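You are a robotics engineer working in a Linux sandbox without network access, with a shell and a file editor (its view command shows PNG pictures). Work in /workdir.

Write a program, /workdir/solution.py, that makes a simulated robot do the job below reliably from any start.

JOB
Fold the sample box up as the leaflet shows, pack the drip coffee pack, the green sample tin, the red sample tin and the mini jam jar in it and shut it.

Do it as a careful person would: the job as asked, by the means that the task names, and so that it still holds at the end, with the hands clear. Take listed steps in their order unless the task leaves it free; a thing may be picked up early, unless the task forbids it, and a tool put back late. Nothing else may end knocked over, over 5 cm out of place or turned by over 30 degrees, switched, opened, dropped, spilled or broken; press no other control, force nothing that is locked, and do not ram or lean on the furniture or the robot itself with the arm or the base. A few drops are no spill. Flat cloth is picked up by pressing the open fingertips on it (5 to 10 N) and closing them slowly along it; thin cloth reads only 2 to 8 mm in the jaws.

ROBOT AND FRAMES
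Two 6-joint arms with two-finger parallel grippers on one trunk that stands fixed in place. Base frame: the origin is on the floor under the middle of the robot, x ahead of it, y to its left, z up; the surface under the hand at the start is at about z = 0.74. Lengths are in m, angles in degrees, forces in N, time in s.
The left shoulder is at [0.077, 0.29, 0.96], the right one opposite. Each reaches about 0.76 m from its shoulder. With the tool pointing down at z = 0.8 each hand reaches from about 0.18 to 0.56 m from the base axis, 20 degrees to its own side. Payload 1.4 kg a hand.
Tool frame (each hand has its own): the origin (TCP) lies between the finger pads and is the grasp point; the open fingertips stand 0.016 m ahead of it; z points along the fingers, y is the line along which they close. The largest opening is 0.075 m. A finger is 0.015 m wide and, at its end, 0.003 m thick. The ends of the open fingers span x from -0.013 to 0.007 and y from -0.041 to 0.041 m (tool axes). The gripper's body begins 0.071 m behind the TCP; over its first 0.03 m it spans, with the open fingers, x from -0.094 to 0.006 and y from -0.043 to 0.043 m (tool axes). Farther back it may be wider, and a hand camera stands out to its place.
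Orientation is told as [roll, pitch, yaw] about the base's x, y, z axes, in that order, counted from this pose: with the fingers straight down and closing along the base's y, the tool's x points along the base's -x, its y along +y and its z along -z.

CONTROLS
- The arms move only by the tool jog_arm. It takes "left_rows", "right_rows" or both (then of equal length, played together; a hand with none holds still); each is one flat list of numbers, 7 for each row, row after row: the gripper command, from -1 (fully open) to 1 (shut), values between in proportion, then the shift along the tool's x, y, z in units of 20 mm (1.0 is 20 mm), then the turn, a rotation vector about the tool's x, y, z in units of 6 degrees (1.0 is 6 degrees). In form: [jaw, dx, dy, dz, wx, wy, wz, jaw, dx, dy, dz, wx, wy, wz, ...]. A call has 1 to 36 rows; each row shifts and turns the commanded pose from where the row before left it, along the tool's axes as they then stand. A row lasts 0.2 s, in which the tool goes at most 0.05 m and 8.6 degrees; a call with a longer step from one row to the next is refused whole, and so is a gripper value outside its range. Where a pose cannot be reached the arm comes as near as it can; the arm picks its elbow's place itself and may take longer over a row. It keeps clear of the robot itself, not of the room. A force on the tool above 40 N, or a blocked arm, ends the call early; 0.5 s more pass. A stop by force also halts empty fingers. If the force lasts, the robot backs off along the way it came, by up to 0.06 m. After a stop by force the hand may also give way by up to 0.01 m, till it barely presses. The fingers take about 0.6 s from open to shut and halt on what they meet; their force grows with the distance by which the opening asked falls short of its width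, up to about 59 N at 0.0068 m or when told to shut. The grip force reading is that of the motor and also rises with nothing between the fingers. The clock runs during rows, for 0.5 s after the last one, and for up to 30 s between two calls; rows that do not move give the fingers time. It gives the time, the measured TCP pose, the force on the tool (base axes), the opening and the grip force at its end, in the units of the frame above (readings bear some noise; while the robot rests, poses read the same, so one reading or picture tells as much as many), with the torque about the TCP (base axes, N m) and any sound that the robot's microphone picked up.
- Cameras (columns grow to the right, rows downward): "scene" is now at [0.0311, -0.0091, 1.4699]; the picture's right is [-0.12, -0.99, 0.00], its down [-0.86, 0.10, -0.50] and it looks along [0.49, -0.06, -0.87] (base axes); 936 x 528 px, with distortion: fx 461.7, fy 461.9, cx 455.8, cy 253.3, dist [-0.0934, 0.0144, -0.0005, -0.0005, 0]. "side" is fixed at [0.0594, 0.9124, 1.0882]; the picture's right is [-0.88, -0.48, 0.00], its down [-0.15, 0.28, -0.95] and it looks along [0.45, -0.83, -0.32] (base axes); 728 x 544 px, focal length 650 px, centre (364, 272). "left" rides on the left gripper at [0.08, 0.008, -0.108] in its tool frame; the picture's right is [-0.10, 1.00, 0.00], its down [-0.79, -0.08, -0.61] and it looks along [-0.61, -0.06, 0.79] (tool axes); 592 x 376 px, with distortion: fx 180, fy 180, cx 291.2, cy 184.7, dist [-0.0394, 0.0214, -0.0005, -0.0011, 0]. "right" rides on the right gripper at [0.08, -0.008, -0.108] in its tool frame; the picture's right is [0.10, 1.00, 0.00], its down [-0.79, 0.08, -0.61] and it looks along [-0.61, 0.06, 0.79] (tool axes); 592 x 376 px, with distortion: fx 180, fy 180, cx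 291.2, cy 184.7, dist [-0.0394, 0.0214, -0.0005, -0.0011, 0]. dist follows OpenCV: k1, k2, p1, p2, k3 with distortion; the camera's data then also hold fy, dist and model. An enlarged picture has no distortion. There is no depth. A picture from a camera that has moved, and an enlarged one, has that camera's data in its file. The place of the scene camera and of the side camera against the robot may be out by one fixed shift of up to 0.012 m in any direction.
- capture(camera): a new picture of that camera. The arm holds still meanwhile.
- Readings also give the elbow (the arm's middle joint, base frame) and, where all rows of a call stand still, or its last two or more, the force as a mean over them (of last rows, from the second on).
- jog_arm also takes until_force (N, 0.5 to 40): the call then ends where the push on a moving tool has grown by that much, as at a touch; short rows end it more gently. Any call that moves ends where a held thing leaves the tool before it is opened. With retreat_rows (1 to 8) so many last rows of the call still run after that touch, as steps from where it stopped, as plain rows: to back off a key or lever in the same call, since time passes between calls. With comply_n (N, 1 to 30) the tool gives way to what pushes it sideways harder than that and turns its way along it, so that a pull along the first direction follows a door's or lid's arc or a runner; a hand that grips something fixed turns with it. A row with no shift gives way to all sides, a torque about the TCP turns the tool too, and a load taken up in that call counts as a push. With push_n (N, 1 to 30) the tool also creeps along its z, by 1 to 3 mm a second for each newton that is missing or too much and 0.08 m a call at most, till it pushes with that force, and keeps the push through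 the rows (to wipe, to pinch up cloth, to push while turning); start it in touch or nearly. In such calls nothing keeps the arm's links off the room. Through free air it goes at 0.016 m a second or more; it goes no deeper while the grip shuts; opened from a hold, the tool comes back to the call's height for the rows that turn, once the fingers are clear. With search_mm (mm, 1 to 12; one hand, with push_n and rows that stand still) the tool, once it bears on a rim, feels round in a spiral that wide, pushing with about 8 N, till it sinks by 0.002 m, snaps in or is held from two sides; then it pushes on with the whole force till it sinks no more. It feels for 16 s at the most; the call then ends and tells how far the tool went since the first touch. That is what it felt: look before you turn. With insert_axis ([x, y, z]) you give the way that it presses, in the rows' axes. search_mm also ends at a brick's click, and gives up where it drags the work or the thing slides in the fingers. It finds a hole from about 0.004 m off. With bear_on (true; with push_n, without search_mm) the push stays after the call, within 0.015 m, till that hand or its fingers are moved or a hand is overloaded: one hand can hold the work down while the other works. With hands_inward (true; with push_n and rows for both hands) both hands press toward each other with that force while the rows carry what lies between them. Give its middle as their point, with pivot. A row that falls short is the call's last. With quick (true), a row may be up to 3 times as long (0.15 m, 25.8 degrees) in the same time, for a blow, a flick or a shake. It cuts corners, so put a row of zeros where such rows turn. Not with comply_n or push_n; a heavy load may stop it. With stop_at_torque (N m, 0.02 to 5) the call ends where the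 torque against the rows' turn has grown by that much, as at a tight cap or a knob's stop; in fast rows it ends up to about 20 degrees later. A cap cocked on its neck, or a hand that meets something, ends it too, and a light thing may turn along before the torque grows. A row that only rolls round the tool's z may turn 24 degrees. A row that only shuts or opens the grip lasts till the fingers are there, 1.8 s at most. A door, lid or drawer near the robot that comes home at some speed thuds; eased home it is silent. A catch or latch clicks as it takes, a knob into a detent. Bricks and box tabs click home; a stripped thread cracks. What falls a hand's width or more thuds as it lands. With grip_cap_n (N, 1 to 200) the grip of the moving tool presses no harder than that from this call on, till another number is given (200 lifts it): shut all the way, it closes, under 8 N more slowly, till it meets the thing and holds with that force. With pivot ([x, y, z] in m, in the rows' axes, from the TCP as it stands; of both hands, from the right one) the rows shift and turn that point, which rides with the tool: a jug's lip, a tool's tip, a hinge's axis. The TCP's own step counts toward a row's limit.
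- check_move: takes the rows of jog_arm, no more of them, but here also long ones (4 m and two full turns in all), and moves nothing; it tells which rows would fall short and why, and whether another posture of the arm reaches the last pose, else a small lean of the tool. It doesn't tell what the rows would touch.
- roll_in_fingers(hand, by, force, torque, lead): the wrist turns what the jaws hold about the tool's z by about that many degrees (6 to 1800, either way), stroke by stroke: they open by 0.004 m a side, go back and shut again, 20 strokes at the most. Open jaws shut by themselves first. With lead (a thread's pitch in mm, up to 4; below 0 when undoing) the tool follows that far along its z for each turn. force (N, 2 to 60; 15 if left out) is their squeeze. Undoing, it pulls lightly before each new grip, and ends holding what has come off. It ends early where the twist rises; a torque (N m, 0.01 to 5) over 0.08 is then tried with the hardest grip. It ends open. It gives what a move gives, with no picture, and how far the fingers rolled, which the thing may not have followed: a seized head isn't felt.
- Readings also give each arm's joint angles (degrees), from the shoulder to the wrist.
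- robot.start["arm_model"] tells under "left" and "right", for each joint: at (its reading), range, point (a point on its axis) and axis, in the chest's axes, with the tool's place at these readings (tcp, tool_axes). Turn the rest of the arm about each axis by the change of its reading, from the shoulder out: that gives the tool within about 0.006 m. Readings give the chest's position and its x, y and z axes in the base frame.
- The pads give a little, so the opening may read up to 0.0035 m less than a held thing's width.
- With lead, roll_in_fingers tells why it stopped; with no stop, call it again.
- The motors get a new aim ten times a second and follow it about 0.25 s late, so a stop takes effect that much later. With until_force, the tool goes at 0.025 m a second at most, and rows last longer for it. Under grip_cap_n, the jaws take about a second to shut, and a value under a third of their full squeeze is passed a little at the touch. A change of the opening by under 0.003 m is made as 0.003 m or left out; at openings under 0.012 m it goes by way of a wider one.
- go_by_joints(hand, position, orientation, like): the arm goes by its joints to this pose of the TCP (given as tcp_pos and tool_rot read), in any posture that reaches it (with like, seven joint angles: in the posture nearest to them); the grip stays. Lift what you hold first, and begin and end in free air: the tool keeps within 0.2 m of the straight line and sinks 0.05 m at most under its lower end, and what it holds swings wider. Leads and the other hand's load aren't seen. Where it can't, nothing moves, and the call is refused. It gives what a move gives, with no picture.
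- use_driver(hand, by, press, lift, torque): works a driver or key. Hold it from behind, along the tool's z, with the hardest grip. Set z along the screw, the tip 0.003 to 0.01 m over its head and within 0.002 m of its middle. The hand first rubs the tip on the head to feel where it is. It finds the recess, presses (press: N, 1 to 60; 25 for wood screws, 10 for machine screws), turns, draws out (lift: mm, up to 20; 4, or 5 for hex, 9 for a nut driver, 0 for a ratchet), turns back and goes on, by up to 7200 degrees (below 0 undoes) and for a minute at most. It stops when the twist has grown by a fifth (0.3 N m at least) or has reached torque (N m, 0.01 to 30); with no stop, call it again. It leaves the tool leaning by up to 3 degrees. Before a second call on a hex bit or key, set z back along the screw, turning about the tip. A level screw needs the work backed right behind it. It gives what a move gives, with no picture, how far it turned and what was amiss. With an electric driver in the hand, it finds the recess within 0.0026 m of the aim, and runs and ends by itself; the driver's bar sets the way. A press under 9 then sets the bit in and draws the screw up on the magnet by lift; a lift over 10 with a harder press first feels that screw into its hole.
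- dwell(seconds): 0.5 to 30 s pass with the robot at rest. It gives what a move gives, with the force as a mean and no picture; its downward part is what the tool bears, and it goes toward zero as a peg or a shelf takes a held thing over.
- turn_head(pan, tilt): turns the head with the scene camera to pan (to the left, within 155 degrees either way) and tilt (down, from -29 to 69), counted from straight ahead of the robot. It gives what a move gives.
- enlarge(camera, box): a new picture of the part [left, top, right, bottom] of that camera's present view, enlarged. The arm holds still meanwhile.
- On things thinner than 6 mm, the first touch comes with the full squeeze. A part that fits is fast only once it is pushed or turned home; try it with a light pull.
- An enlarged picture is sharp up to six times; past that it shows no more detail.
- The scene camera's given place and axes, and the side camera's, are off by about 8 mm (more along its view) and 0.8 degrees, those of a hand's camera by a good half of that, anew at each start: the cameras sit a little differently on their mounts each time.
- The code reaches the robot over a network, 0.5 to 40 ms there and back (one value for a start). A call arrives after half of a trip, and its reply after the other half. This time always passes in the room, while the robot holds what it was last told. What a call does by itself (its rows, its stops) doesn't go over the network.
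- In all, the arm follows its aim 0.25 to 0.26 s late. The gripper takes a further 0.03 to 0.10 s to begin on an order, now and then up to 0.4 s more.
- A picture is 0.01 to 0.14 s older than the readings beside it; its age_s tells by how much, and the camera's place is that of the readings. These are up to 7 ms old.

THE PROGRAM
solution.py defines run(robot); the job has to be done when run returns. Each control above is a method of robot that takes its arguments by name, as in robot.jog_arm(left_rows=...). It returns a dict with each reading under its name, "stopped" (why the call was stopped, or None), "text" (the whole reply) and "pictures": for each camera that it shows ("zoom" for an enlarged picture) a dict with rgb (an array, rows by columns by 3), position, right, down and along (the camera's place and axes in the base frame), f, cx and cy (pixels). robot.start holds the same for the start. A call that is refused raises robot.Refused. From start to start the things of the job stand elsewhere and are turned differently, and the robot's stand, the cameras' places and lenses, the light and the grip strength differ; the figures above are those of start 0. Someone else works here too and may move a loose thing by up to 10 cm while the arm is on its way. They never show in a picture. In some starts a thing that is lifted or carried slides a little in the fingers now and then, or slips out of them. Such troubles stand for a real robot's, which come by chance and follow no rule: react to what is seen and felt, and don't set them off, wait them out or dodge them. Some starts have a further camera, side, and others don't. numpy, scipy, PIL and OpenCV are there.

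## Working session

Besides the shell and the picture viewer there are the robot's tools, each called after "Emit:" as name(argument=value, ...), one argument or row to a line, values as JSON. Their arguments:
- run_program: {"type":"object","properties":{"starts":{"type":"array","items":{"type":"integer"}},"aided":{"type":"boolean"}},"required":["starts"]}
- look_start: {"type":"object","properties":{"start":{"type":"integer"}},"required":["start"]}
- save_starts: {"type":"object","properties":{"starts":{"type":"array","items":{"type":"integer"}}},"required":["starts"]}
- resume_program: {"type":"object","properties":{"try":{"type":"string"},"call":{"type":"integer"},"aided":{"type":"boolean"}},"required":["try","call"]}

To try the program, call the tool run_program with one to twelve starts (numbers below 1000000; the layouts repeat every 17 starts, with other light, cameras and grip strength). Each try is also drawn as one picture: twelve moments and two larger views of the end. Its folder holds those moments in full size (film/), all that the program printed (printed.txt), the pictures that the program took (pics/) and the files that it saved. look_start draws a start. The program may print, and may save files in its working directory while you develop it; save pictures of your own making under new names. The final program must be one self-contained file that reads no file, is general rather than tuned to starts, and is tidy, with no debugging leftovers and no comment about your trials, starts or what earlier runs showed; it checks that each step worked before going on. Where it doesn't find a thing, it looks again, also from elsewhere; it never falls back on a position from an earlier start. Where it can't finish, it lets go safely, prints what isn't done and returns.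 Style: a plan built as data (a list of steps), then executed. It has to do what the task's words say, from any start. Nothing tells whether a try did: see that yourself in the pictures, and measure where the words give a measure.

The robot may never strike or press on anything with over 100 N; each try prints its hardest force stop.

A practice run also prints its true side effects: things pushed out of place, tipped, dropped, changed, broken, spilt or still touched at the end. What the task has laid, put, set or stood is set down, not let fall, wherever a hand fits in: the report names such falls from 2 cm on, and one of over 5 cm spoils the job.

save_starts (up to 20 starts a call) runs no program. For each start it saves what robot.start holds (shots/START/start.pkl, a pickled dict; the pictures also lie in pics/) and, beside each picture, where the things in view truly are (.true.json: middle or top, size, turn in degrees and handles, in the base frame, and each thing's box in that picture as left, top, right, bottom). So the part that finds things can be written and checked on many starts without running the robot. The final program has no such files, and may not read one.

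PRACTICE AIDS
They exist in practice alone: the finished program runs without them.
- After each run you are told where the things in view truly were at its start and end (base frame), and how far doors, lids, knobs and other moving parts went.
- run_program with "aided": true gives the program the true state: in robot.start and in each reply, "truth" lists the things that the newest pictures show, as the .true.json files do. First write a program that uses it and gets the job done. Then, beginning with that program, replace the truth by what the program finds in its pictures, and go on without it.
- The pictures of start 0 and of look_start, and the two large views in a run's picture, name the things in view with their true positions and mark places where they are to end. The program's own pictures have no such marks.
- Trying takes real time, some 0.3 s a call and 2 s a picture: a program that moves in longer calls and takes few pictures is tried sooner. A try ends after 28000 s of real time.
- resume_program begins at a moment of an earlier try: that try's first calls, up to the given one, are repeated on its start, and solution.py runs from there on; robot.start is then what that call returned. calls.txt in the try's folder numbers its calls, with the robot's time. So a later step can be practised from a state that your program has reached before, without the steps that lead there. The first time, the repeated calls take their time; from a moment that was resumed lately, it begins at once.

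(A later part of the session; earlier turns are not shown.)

Emit:
run_program(
  starts=[1,3,7,12],
  aided=true,
)

```text
start 1: the program ran to its end; ended at 360 s after 277 calls; force stops 0; side effects: sb box is still touched; picture: runs/097_start1/film.png
truly, at the start (base frame, m): sample box middle [0.365, 0.077, 0.741], turned 9.0 degrees; drip coffee pack middle [0.269, -0.268, 0.754], turned -153.0 degrees; sample box inside top [0.365, 0.079, 0.743], turned 9.0 degrees; sample tin middle [0.543, -0.178, 0.754], turned -13.0 degrees; sample tin middle [0.379, -0.226, 0.754], turned 1.0 degrees; mini jam jar middle [0.284, -0.163, 0.757], turned 156.0 degrees; sample box left side middle [0.255, 0.06, 0.741], turned to 0.0 degrees (shut 90.0, open 0.0); sample box inner wall middle [0.389, -0.082, 0.741], turned to 0.0 degrees (shut 90.0, open 0.0); sample box left front ear middle [0.271, -0.044, 0.741], turned to -0.0 degrees (shut 90.0, open 0.0); sample box left back ear middle [0.239, 0.163, 0.741], turned to 0.0 degrees (shut 90.0, open 0.0); sample box wall top middle [0.385, -0.054, 0.741], turned to -0.0 degrees (shut 90.0, open 0.0); sample box front wall middle [0.381, -0.026, 0.741], turned to -0.0 degrees (shut 90.0, open 0.0); sample box back wall middle [0.349, 0.18, 0.741], turned to -0.0 degrees (shut 90.0, open 0.0); sample box left lid wing middle [0.234, 0.266, 0.741], turned to 0.0 degrees (shut 90.0, open 0.0); sample box right side middle [0.475, 0.094, 0.741], turned to 0.0 degrees (shut 90.0, open 0.0); sample box lid middle [0.334, 0.278, 0.741], turned to 0.0 degrees (shut 90.0, open 0.0)
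truly, at the end (base frame, m): sample box middle [0.405, 0.164, 0.741], turned 10.0 degrees; drip coffee pack middle [0.297, -0.297, 0.754], turned -180.0 degrees; sample box inside top [0.405, 0.166, 0.743], turned 10.0 degrees; sample tin middle [0.541, -0.233, 0.755], turned -13.0 degrees; sample tin middle [0.455, -0.246, 0.755], turned 1.0 degrees; mini jam jar middle [0.396, -0.306, 0.757], turned 157.0 degrees; sample box left back ear middle [0.33, 0.225, 0.771], turned to 94.0 degrees (shut 90.0, open 0.0); sample box back wall middle [0.387, 0.267, 0.742], turned to 0.0 degrees (shut 90.0, open 0.0); sample box right back ear middle [0.456, 0.248, 0.772], turned to 93.4 degrees (shut 90.0, open 0.0); sample box right front ear middle [0.515, 0.077, 0.766], turned to -1.2 degrees (shut 90.0, open 0.0); sample box left side middle [0.316, 0.148, 0.766], turned to 80.1 degrees (shut 90.0, open 0.0); sample box inner wall middle [0.434, 0.006, 0.742], turned to 0.1 degrees (shut 90.0, open 0.0); sample box wall top middle [0.429, 0.034, 0.742], turned to -0.1 degrees (shut 90.0, open 0.0); sample box right side middle [0.496, 0.181, 0.766], turned to 78.0 degrees (shut 90.0, open 0.0); sample box front wall middle [0.424, 0.062, 0.742], turned to 0.1 degrees (shut 90.0, open 0.0); sample box left front ear middle [0.335, 0.045, 0.766], turned to -0.4 degrees (shut 90.0, open 0.0)
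truly, parts that move: sample box left side turns from 90 (shut) to 0 (open) degrees: 0 at the start, 0 to 137.7 on the way, 80.1 at the end; sample box inner wall turns from 90 (shut) to 0 (open) degrees: 0 at the start, 0 to 0.2 on the way, 0.1 at the end; sample box left front ear turns from 90 (shut) to 0 (open) degrees: -0 at the start, -6.4 to -0 on the way, -0.4 at the end; sample box left back ear turns from 90 (shut) to 0 (open) degrees: 0 at the start, -6.4 to 161.3 on the way, 94 at the end; sample box wall top turns from 90 (shut) to 0 (open) degrees: -0 at the start, -0.1 to -0 on the way, -0.1 at the end; sample box front wall turns from 90 (shut) to 0 (open) degrees: -0 at the start, -0 to 0.2 on the way, 0.1 at the end; sample box back wall turns from 90 (shut) to 0 (open) degrees: -0 at the start, -0.4 to -0 on the way, 0 at the end; sample box left lid wing turns from 90 (shut) to 0 (open) degrees: 0 at the start, 0 to 0 on the way, 0 at the end

start 3: the program ran to its end; ended at 784 s after 621 calls; force stops 1, the hardest at 40 N; side effects: none; picture: runs/097_start3/film.png
truly, at the start (base frame, m): sample box middle [0.406, 0.128, 0.741], turned 39.0 degrees; drip coffee pack middle [0.535, -0.156, 0.754], turned 20.0 degrees; sample box inside top [0.405, 0.13, 0.743], turned 39.0 degrees; sample tin middle [0.346, -0.12, 0.754], turned -13.0 degrees; sample tin middle [0.267, -0.307, 0.754], turned 89.0 degrees; mini jam jar middle [0.428, -0.258, 0.757], turned -130.0 degrees; sample box left side middle [0.319, 0.059, 0.741], turned to 0.0 degrees (shut 90.0, open 0.0); sample box left back ear middle [0.254, 0.14, 0.741], turned to 0.0 degrees (shut 90.0, open 0.0); sample box left front ear middle [0.385,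 -0.023, 0.741], turned to -0.0 degrees (shut 90.0, open 0.0); sample box back wall middle [0.341, 0.21, 0.741], turned to -0.0 degrees (shut 90.0, open 0.0); sample box left lid wing middle [0.198, 0.226, 0.741], turned to 0.0 degrees (shut 90.0, open 0.0); sample box front wall middle [0.471, 0.047, 0.741], turned to -0.0 degrees (shut 90.0, open 0.0); sample box wall top middle [0.489, 0.025, 0.741], turned to -0.0 degrees (shut 90.0, open 0.0); sample box inner wall middle [0.507, 0.003, 0.741], turned to 0.0 degrees (shut 90.0, open 0.0); sample box lid middle [0.279, 0.287, 0.741], turned to 0.0 degrees (shut 90.0, open 0.0); sample box right side middle [0.493, 0.198, 0.741], turned to 0.0 degrees (shut 90.0, open 0.0)
truly, at the end (base frame, m): sample box middle [0.389, 0.101, 0.742], turned -17.0 degrees; drip coffee pack middle [0.53, -0.261, 0.754], turned -1.0 degrees; sample box inside top [0.389, 0.103, 0.743], turned -17.0 degrees; sample tin middle [0.345, -0.242, 0.755], turned -13.0 degrees; sample tin middle [0.267, -0.307, 0.754], turned 89.0 degrees; mini jam jar middle [0.428, -0.258, 0.757], turned -130.0 degrees; sample box back wall middle [0.42, 0.201, 0.742], turned to -0.0 degrees (shut 90.0, open 0.0); sample box left back ear middle [0.349, 0.192, 0.772], turned to 91.7 degrees (shut 90.0, open 0.0); sample box right back ear middle [0.481, 0.159, 0.775], turned to 77.2 degrees (shut 90.0, open 0.0); sample box lid middle [0.449, 0.296, 0.741], turned to 0.0 degrees (shut 90.0, open 0.0); sample box wall top middle [0.352, -0.019, 0.744], turned to 140.5 degrees (shut 90.0, open 0.0); sample box left front ear middle [0.308, 0.053, 0.772], turned to 101.4 degrees (shut 90.0, open 0.0); sample box inner wall middle [0.36, 0.007, 0.746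], turned to 38.9 degrees (shut 90.0, open 0.0); sample box left side middle [0.301, 0.128, 0.766], turned to 78.0 degrees (shut 90.0, open 0.0); sample box front wall middle [0.358, 0.002, 0.742], turned to 0.3 degrees (shut 90.0, open 0.0); sample box left lid wing middle [0.353, 0.328, 0.742], turned to 0.0 degrees (shut 90.0, open 0.0)
truly, parts that move: sample box left side turns from 90 (shut) to 0 (open) degrees: 0 at the start, 0 to 134.9 on the way, 78 at the end; sample box left back ear turns from 90 (shut) to 0 (open) degrees: 0 at the start, -1.3 to 159.8 on the way, 91.7 at the end; sample box left front ear turns from 90 (shut) to 0 (open) degrees: -0 at the start, -1.3 to 129.8 on the way, 101.4 at the end; sample box back wall turns from 90 (shut) to 0 (open) degrees: -0 at the start, -0.4 to 2.2 on the way, -0 at the end; sample box left lid wing turns from 90 (shut) to 0 (open) degrees: 0 at the start, 0 to 0 on the way, 0 at the end; sample box front wall turns from 90 (shut) to 0 (open) degrees: -0 at the start, -0.9 to 14.7 on the way, 0.3 at the end; sample box wall top turns from 90 (shut) to 0 (open) degrees: -0 at the start, -0.2 to 158.4 on the way, 140.5 at the end; sample box inner wall turns from 90 (shut) to 0 (open) degrees: 0 at the start, -2 to 45.5 on the way, 38.9 at the end

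start 7: the program ran to its end; ended at 639 s after 500 calls; force stops 3, the hardest at 40 N; side effects: none; picture: runs/097_start7/film.png
truly, at the start (base frame, m): sample box middle [0.464, 0.292, 0.741], turned -2.0 degrees; drip coffee pack middle [0.442, -0.17, 0.754], turned 165.0 degrees; sample box inside top [0.465, 0.294, 0.743], turned -2.0 degrees; sample tin middle [0.531, -0.031, 0.754], turned 179.0 degrees; sample tin middle [0.407, -0.069, 0.754], turned 104.0 degrees; mini jam jar middle [0.531, 0.048, 0.757], turned -122.0 degrees; sample box left front ear middle [0.349, 0.192, 0.741], turned to -0.0 degrees (shut 90.0, open 0.0); sample box left side middle [0.353, 0.297, 0.741], turned to 0.0 degrees (shut 90.0, open 0.0); sample box wall top middle [0.459, 0.159, 0.741], turned to -0.0 degrees (shut 90.0, open 0.0); sample box front wall middle [0.46, 0.188, 0.741], turned to -0.0 degrees (shut 90.0, open 0.0); sample box inner wall middle [0.458, 0.132, 0.741], turned to 0.0 degrees (shut 90.0, open 0.0); sample box left back ear middle [0.357, 0.4, 0.741], turned to 0.0 degrees (shut 90.0, open 0.0); sample box right front ear middle [0.571, 0.182, 0.741], turned to -0.0 degrees (shut 90.0, open 0.0); sample box back wall middle [0.469, 0.396, 0.741], turned to -0.0 degrees (shut 90.0, open 0.0); sample box right side middle [0.576, 0.287, 0.741], turned to 0.0 degrees (shut 90.0, open 0.0); sample box left lid wing middle [0.372, 0.503, 0.741], turned to 0.0 degrees (shut 90.0, open 0.0)
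truly, at the end (base frame, m): sample box middle [0.429, 0.076, 0.741], turned 13.0 degrees; drip coffee pack middle [0.445, -0.261, 0.754], turned 179.0 degrees; sample box inside top [0.429, 0.078, 0.743], turned 13.0 degrees; sample tin middle [0.539, -0.241, 0.755], turned 179.0 degrees; sample tin middle [0.346, -0.241, 0.755], turned 105.0 degrees; mini jam jar middle [0.539, -0.33, 0.757], turned -122.0 degrees; sample box back wall middle [0.406, 0.178, 0.742], turned to 0.1 degrees (shut 90.0, open 0.0); sample box left side middle [0.345, 0.056, 0.767], turned to 88.8 degrees (shut 90.0, open 0.0); sample box left front ear middle [0.39, -0.011, 0.767], turned to 89.6 degrees (shut 90.0, open 0.0); sample box right back ear middle [0.469, 0.171, 0.767], turned to 74.7 degrees (shut 90.0, open 0.0); sample box left back ear middle [0.355, 0.135, 0.767], turned to 92.3 degrees (shut 90.0, open 0.0); sample box inner wall middle [0.446, 0.006, 0.768], turned to 100.0 degrees (shut 90.0, open 0.0); sample box wall top middle [0.447, 0.002, 0.792], turned to 79.1 degrees (shut 90.0, open 0.0); sample box front wall middle [0.447, -0.001, 0.767], turned to 89.5 degrees (shut 90.0, open 0.0); sample box lid middle [0.383, 0.274, 0.742], turned to -0.1 degrees (shut 90.0, open 0.0); sample box right front ear middle [0.503, 0.016, 0.767], turned to 89.9 degrees (shut 90.0, open 0.0)
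truly, parts that move: sample box left front ear turns from 90 (shut) to 0 (open) degrees: -0 at the start, -5.3 to 129 on the way, 89.6 at the end; sample box left side turns from 90 (shut) to 0 (open) degrees: 0 at the start, 0 to 137.1 on the way, 88.8 at the end; sample box wall top turns from 90 (shut) to 0 (open) degrees: -0 at the start, -0.1 to 96.3 on the way, 79.1 at the end; sample box front wall turns from 90 (shut) to 0 (open) degrees: -0 at the start, -2.7 to 90.5 on the way, 89.5 at the end; sample box inner wall turns from 90 (shut) to 0 (open) degrees: 0 at the start, -2.3 to 110 on the way, 100 at the end; sample box left back ear turns from 90 (shut) to 0 (open) degrees: 0 at the start, -5.2 to 159.5 on the way, 92.3 at the end; sample box right front ear turns from 90 (shut) to 0 (open) degrees: -0 at the start, -0 to 125 on the way, 89.9 at the end; sample box back wall turns from 90 (shut) to 0 (open) degrees: -0 at the start, -0.2 to 0.1 on the way, 0.1 at the end

start 12: the program ran to its end; ended at 538 s after 429 calls; force stops 1, the hardest at 40 N; side effects: sb box is still touched; picture: runs/097_start12/film.png
truly, at the start (base frame, m): sample box middle [0.353, 0.104, 0.741], turned 1.0 degrees; drip coffee pack middle [0.291, -0.306, 0.754], turned -16.0 degrees; sample box inside top [0.353, 0.105, 0.743], turned 1.0 degrees; sample tin middle [0.35, -0.15, 0.754], turned 6.0 degrees; sample tin middle [0.428, -0.322, 0.754], turned -27.0 degrees; mini jam jar middle [0.236, -0.138, 0.757], turned -81.0 degrees; sample box left front ear middle [0.244, -0.004, 0.741], turned to -0.0 degrees (shut 90.0, open 0.0); sample box left side middle [0.242, 0.101, 0.741], turned to 0.0 degrees (shut 90.0, open 0.0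); sample box front wall middle [0.356, -0.001, 0.741], turned to -0.0 degrees (shut 90.0, open 0.0); sample box wall top middle [0.356, -0.029, 0.741], turned to -0.0 degrees (shut 90.0, open 0.0); sample box inner wall middle [0.357, -0.057, 0.741], turned to -0.0 degrees (shut 90.0, open 0.0); sample box left back ear middle [0.24, 0.205, 0.741], turned to 0.0 degrees (shut 90.0, open 0.0); sample box back wall middle [0.351, 0.208, 0.741], turned to -0.0 degrees (shut 90.0, open 0.0); sample box right front ear middle [0.467, 0.001, 0.741], turned to -0.0 degrees (shut 90.0, open 0.0); sample box right side middle [0.465, 0.106, 0.741], turned to 0.0 degrees (shut 90.0, open 0.0); sample box right back ear middle [0.463, 0.21, 0.741], turned to 0.0 degrees (shut 90.0, open 0.0)
truly, at the end (base frame, m): sample box middle [0.418, 0.165, 0.741], turned 0.0 degrees; drip coffee pack middle [0.291, -0.306, 0.754], turned -16.0 degrees; sample box inside top [0.418, 0.167, 0.743], turned 0.0 degrees; sample tin middle [0.458, -0.235, 0.755], turned 6.0 degrees; sample tin middle [0.428, -0.322, 0.754], turned -27.0 degrees; mini jam jar middle [0.348, -0.233, 0.757], turned -81.0 degrees; sample box back wall middle [0.418, 0.27, 0.741], turned to 0.0 degrees (shut 90.0, open 0.0); sample box left back ear middle [0.352, 0.24, 0.773], turned to 93.1 degrees (shut 90.0, open 0.0); sample box inner wall middle [0.418, 0.059, 0.811], turned to 8.9 degrees (shut 90.0, open 0.0); sample box left side middle [0.325, 0.165, 0.766], turned to 75.1 degrees (shut 90.0, open 0.0); sample box right side middle [0.509, 0.166, 0.766], turned to 79.5 degrees (shut 90.0, open 0.0); sample box left front ear middle [0.352, 0.082, 0.773], turned to 75.6 degrees (shut 90.0, open 0.0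); sample box wall top middle [0.418, 0.055, 0.784], turned to 39.3 degrees (shut 90.0, open 0.0); sample box front wall middle [0.418, 0.07, 0.761], turned to 50.8 degrees (shut 90.0, open 0.0); sample box right front ear middle [0.481, 0.084, 0.771], turned to 78.9 degrees (shut 90.0, open 0.0); sample box lid middle [0.417, 0.369, 0.742], turned to -0.0 degrees (shut 90.0, open 0.0)
truly, parts that move: sample box left front ear turns from 90 (shut) to 0 (open) degrees: -0 at the start, -0 to 127.8 on the way, 75.6 at the end; sample box left side turns from 90 (shut) to 0 (open) degrees: 0 at the start, 0 to 129.2 on the way, 75.1 at the end; sample box front wall turns from 90 (shut) to 0 (open) degrees: -0 at the start, -0.4 to 92.3 on the way, 50.8 at the end; sample box wall top turns from 90 (shut) to 0 (open) degrees: -0 at the start, -0.1 to 70.6 on the way, 39.3 at the end; sample box inner wall turns from 90 (shut) to 0 (open) degrees: -0 at the start, -0.1 to 22.4 on the way, 8.9 at the end; sample box left back ear turns from 90 (shut) to 0 (open) degrees: 0 at the start, 0 to 161.4 on the way, 93.1 at the end; sample box back wall turns from 90 (shut) to 0 (open) degrees: -0 at the start, -0.2 to 0.1 on the way, 0 at the end; sample box right front ear turns from 90 (shut) to 0 (open) degrees: -0 at the start, -2.8 to 128.6 on the way, 78.9 at the end
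```

```bash
cd /workdir; wc -l src/*.py dev/*.py; ls runs | tail -8; cat src/a_model.py
```

```text
   240 src/a_model.py
   249 src/b_sight.py
   124 src/b_things.py
   335 src/c_hand.py
   118 src/d_job.py
   264 src/e_move.py
   143 src/f_fold.py
    92 src/g_front.py
    19 src/z_plan.py
    45 dev/dry.py
    35 dev/fitarm.py
    18 dev/fitk.py
    16 dev/geom0.py
    10 dev/k.py
   100 dev/lib0.py
   143 dev/lib1.py
    40 dev/mock.py
    12 dev/mont.py
   181 dev/ops1.py
    68 dev/pnp.py
    15 dev/rect.py
     9 dev/sub.py
   119 dev/tail.py
    25 dev/top.py
    57 dev/vt.py
  2477 total
096_start1
096_start3
096_start7
096_start9
097_start1
097_start12
097_start3
097_start7
"""Fold the sample box as its leaflet shows, pack the four samples and shut it.

The box is an articulated model that is fitted to the pictures before and after each
step.  The soft arms are first calibrated against the flat blank; they then press by
being commanded beyond the work, as far as the joints' stiffness asks for.

Box frame: origin in the middle of the base, x from the left to the right side wall,
y from the front wall to the lid.  Lengths are in m and angles in degrees unless noted.
"""
from dataclasses import dataclass, field, replace
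from functools import partial

import cv2
import numpy as np
from scipy.ndimage import map_coordinates
from scipy.optimize import least_squares
from scipy.spatial.transform import Rotation

X, Y, Z = np.eye(3)
NONE = np.zeros(3)
HANDS = ("left", "right")
TABLE = 0.74        # height of the table top
HALF = 0.0015       # half the card's thickness
TIP = 0.016         # from the TCP to the fingertips
OPEN = 0.075        # widest opening of the jaws


class Trouble(Exception):
    """A step cannot go on as planned."""


# --------------------------------------------------------------------------- geometry

def turn(axis, degrees):
    """Rotation matrix about a unit axis."""
    return cv2.Rodrigues(np.radians(degrees) * np.asarray(axis, float))[0]


def twist(vector):
    """Rotation matrix of a rotation vector in radians."""
    return cv2.Rodrigues(np.asarray(vector, float))[0]


def between(first, second):
    """Rotation vector (radians, axes of `first`) from one orientation to another."""
    return Rotation.from_matrix(first.T @ second).as_rotvec()


def tool(roll=0, pitch=0, yaw=0):
    """Tool axes for the robot's roll, pitch and yaw."""
    return turn(Z, yaw) @ turn(Y, pitch) @ turn(X, roll) @ np.diag([-1.0, 1, -1])


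def angles_of(axes):
    return Rotation.from_matrix(axes @ np.diag([-1.0, 1, -1])).as_euler("xyz", degrees=True)


def cos(degrees):
    return np.cos(np.radians(degrees))


def sin(degrees):
    return np.sin(np.radians(degrees))


def ray(degrees):
    return np.array([cos(degrees), sin(degrees)])


def unit(vectors):
    return vectors / (np.linalg.norm(vectors, axis=-1, keepdims=True) + 1e-12)


def dot(a, b):
    return (a * b).sum(-1)


# ---------------------------------------------------------------------------- the box

class Panel:
    """A convex piece of the flat blank, hinged to its parent (given in mm)."""

    def __init__(self, parent, hinge, outward, outline):
        self.parent = parent
        self.hinge = np.r_[hinge, 0] / 1000
        self.outward = np.r_[outward, 0.0]
        self.axis = np.cross(self.outward, Z)
        self.outline = np.c_[outline, np.zeros(len(outline))] / 1000
        self.middle = self.outline.mean(0)
        self.sides = np.roll(self.outline, -1, 0) - self.outline
        normals = unit(np.cross(self.sides, Z))
        self.normals = normals * np.sign(dot(normals, self.outline - self.middle))[:, None]
        self.limits = dot(self.normals, self.outline)

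    def holds(self, points):
        """Which points of the flat blank lie on this panel."""
        return (points @ self.normals.T <= self.limits).all(-1)


def blank():
    """The panels of the blank, parents first."""
    def across(parent, near, far, width, end=None):
        end = end or width
        return Panel(parent, (0, near), (0, np.sign(near)),
                     [(-width, near), (width, near), (end, far), (-end, far)])

    panels = {"base": Panel(None, (0, 0), (0, 1), [(-86.5, -79), (86.5, -79), (86.5, 79), (-86.5, 79)]),
              "front wall": across("base", -79, -129.4, 88),
              "wall top": across("front wall", -129.4, -136, 84.4),
              "inner wall": across("wall top", -136, -183.3, 84.4, 81.1),
              "back wall": across("base", 79, 129.5, 88),
              "lid": across("back wall", 129.5, 277.8, 82.6),
              "flap": across("lid", 277.8, 319.5, 77, 65.5)}
    wall = np.array([(86.5, -76), (137, -76), (137, 76), (86.5, 76)])
    ear = np.array([(90, 76), (135.1, 76), (135.1, 114.2), (125.3, 134.3), (90, 134.3)])
    wing = np.array([(81.5, 136.3), (90.2, 138), (99, 143), (106.4, 151.9), (115.1, 165),
                     (124.2, 181.7), (124.2, 254.6), (81.5, 271)])
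    for side, s in (("right", 1), ("left", -1)):
        panels[side + " wall"] = Panel("base", (86.5 * s, 0), (s, 0), wall * (s, 1))
        panels[side + " wing"] = Panel("lid", (81.5 * s, 205), (s, 0), wing * (s, 1))
        for end, e in (("back", 1), ("front", -1)):
            panels[f"{side} {end} ear"] = Panel(side + " wall", (112 * s, 76 * e), (0, e), ear * (s, e))
    return panels


PANELS = blank()
NAMES = list(PANELS)


def carried_by(name):
    """The panel and all that hang from it."""
    return [name] + [n for child, p in PANELS.items() if p.parent == name for n in carried_by(child)]


def length_of(name):
    """How far a panel, with all that hang from it, reaches out from its crease."""
    panel = PANELS[name]
    return max(((PANELS[n].outline - panel.hinge) @ panel.outward).max() for n in carried_by(name))


def rim_points(step=0.005):
    """Points along every panel's outline: panel index, place, outward normal."""
    index, places, normals = [], [], []
    for i, panel in enumerate(PANELS.values()):
        for corner, side, normal in zip(panel.outline, panel.sides, panel.normals):
            length = np.linalg.norm(side)
            for s in np.linspace(0.004, length - 0.004, int(length / step)) * (length > 0.009):
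                index.append(i)
                places.append(corner + side * s / length)
                normals.append(normal)
    return np.array(index), np.array(places), np.array(normals)


def face_points(step=0.01):
    """Points spread over every panel's face: panel index, place."""
    grid = np.stack(np.meshgrid(np.arange(-0.135, 0.14, step), np.arange(-0.185, 0.32, step), [0.0]), -1)
    grid = grid.reshape(-1, 3)
    inner = [grid[(grid @ p.normals.T < p.limits - 0.004).all(1)] for p in PANELS.values()]
    return np.repeat(np.arange(len(inner)), [len(g) for g in inner]), np.vstack(inner)


RIM = rim_points()
FACES = face_points()


class Box:
    """Where the box lies and how far each crease is folded."""

    def __init__(self, place, yaw, angle=None):
        self.centre = np.r_[place[:2], TABLE + HALF]
        self.yaw = yaw
        self.angle = dict(angle or dict.fromkeys(NAMES, 0.0))

    def copy(self):
        return Box(self.centre, self.yaw, self.angle)

    @property
    def axes(self):
        return turn(Z, self.yaw)

    def near(self, other, distance, degrees):
        return np.linalg.norm(self.centre - other.centre) < distance and abs(self.yaw - other.yaw) < degrees

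    def at(self, x, y, z=0.0):
        return self.centre + self.axes @ [x, y, z]

    def of(self, points):
        return (points - self.centre) @ self.axes

    def frames(self):
        """Rotation and shift of each panel, from the flat blank to the base frame."""
        found = {"base": (self.axes, self.centre)}
        for name in NAMES[1:]:
            panel = PANELS[name]
            axes, shift = found[panel.parent]
            fold = turn(panel.axis, self.angle[name])
            found[name] = axes @ fold, shift + axes @ (panel.hinge - fold @ panel.hinge)
        return np.array([f[0] for f in found.values()]), np.array([f[1] for f in found.values()])

    def outlines(self):
        return [p.outline @ axes.T + shift for p, axes, shift in zip(PANELS.values(), *self.frames())]


def first_hit(frames, eye, points, skip):
    """For the rays from `eye` through `points`: how far behind each point the nearest
    panel other than `skip` lies (inf for none), and that panel's index."""
    rays = points - eye
    far = np.linalg.norm(rays, axis=1)
    depth = np.full((len(NAMES), len(points)), np.inf)
    for i, (panel, axes, shift) in enumerate(zip(PANELS.values(), *frames)):
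        start, way = (eye - shift) @ axes, rays @ axes
        share = -start[2] / np.where(np.abs(way[:, 2]) < 1e-9, 1e-9, way[:, 2])
        hit = (share > 0) & (skip != i) & panel.holds(start + share[:, None] * way)
        depth[i, hit] = (share[hit] - 1) * far[hit]
    return depth.min(0), depth.argmin(0)



class Plane:
    """The upright plane across a crease: u runs outward from the crease, z upward."""

    def __init__(self, box, name, along=0.0):
        panel = PANELS[name]
        self.origin = box.at(*(panel.hinge + along * np.abs(panel.axis)))
        self.out = box.axes @ panel.outward
        self.outer = int(panel.outward.sum())     # the finger on the outer side

    def way(self, u, z):
        return u * self.out + z * Z

    def at(self, u, z):
        return self.origin + self.way(u, z)

    def of(self, point):
        return np.array([self.out, Z]) @ (point - self.origin)

    def axes(self, roll, lean=0):
        """Tool axes for closing in the plane; roll lifts the outer finger, lean tips the hand sideways."""
        across = self.outer * self.out
        return turn(np.cross(self.out, Z), roll) @ np.c_[np.cross(Z, across), across, -Z] @ turn(Y, lean)
```

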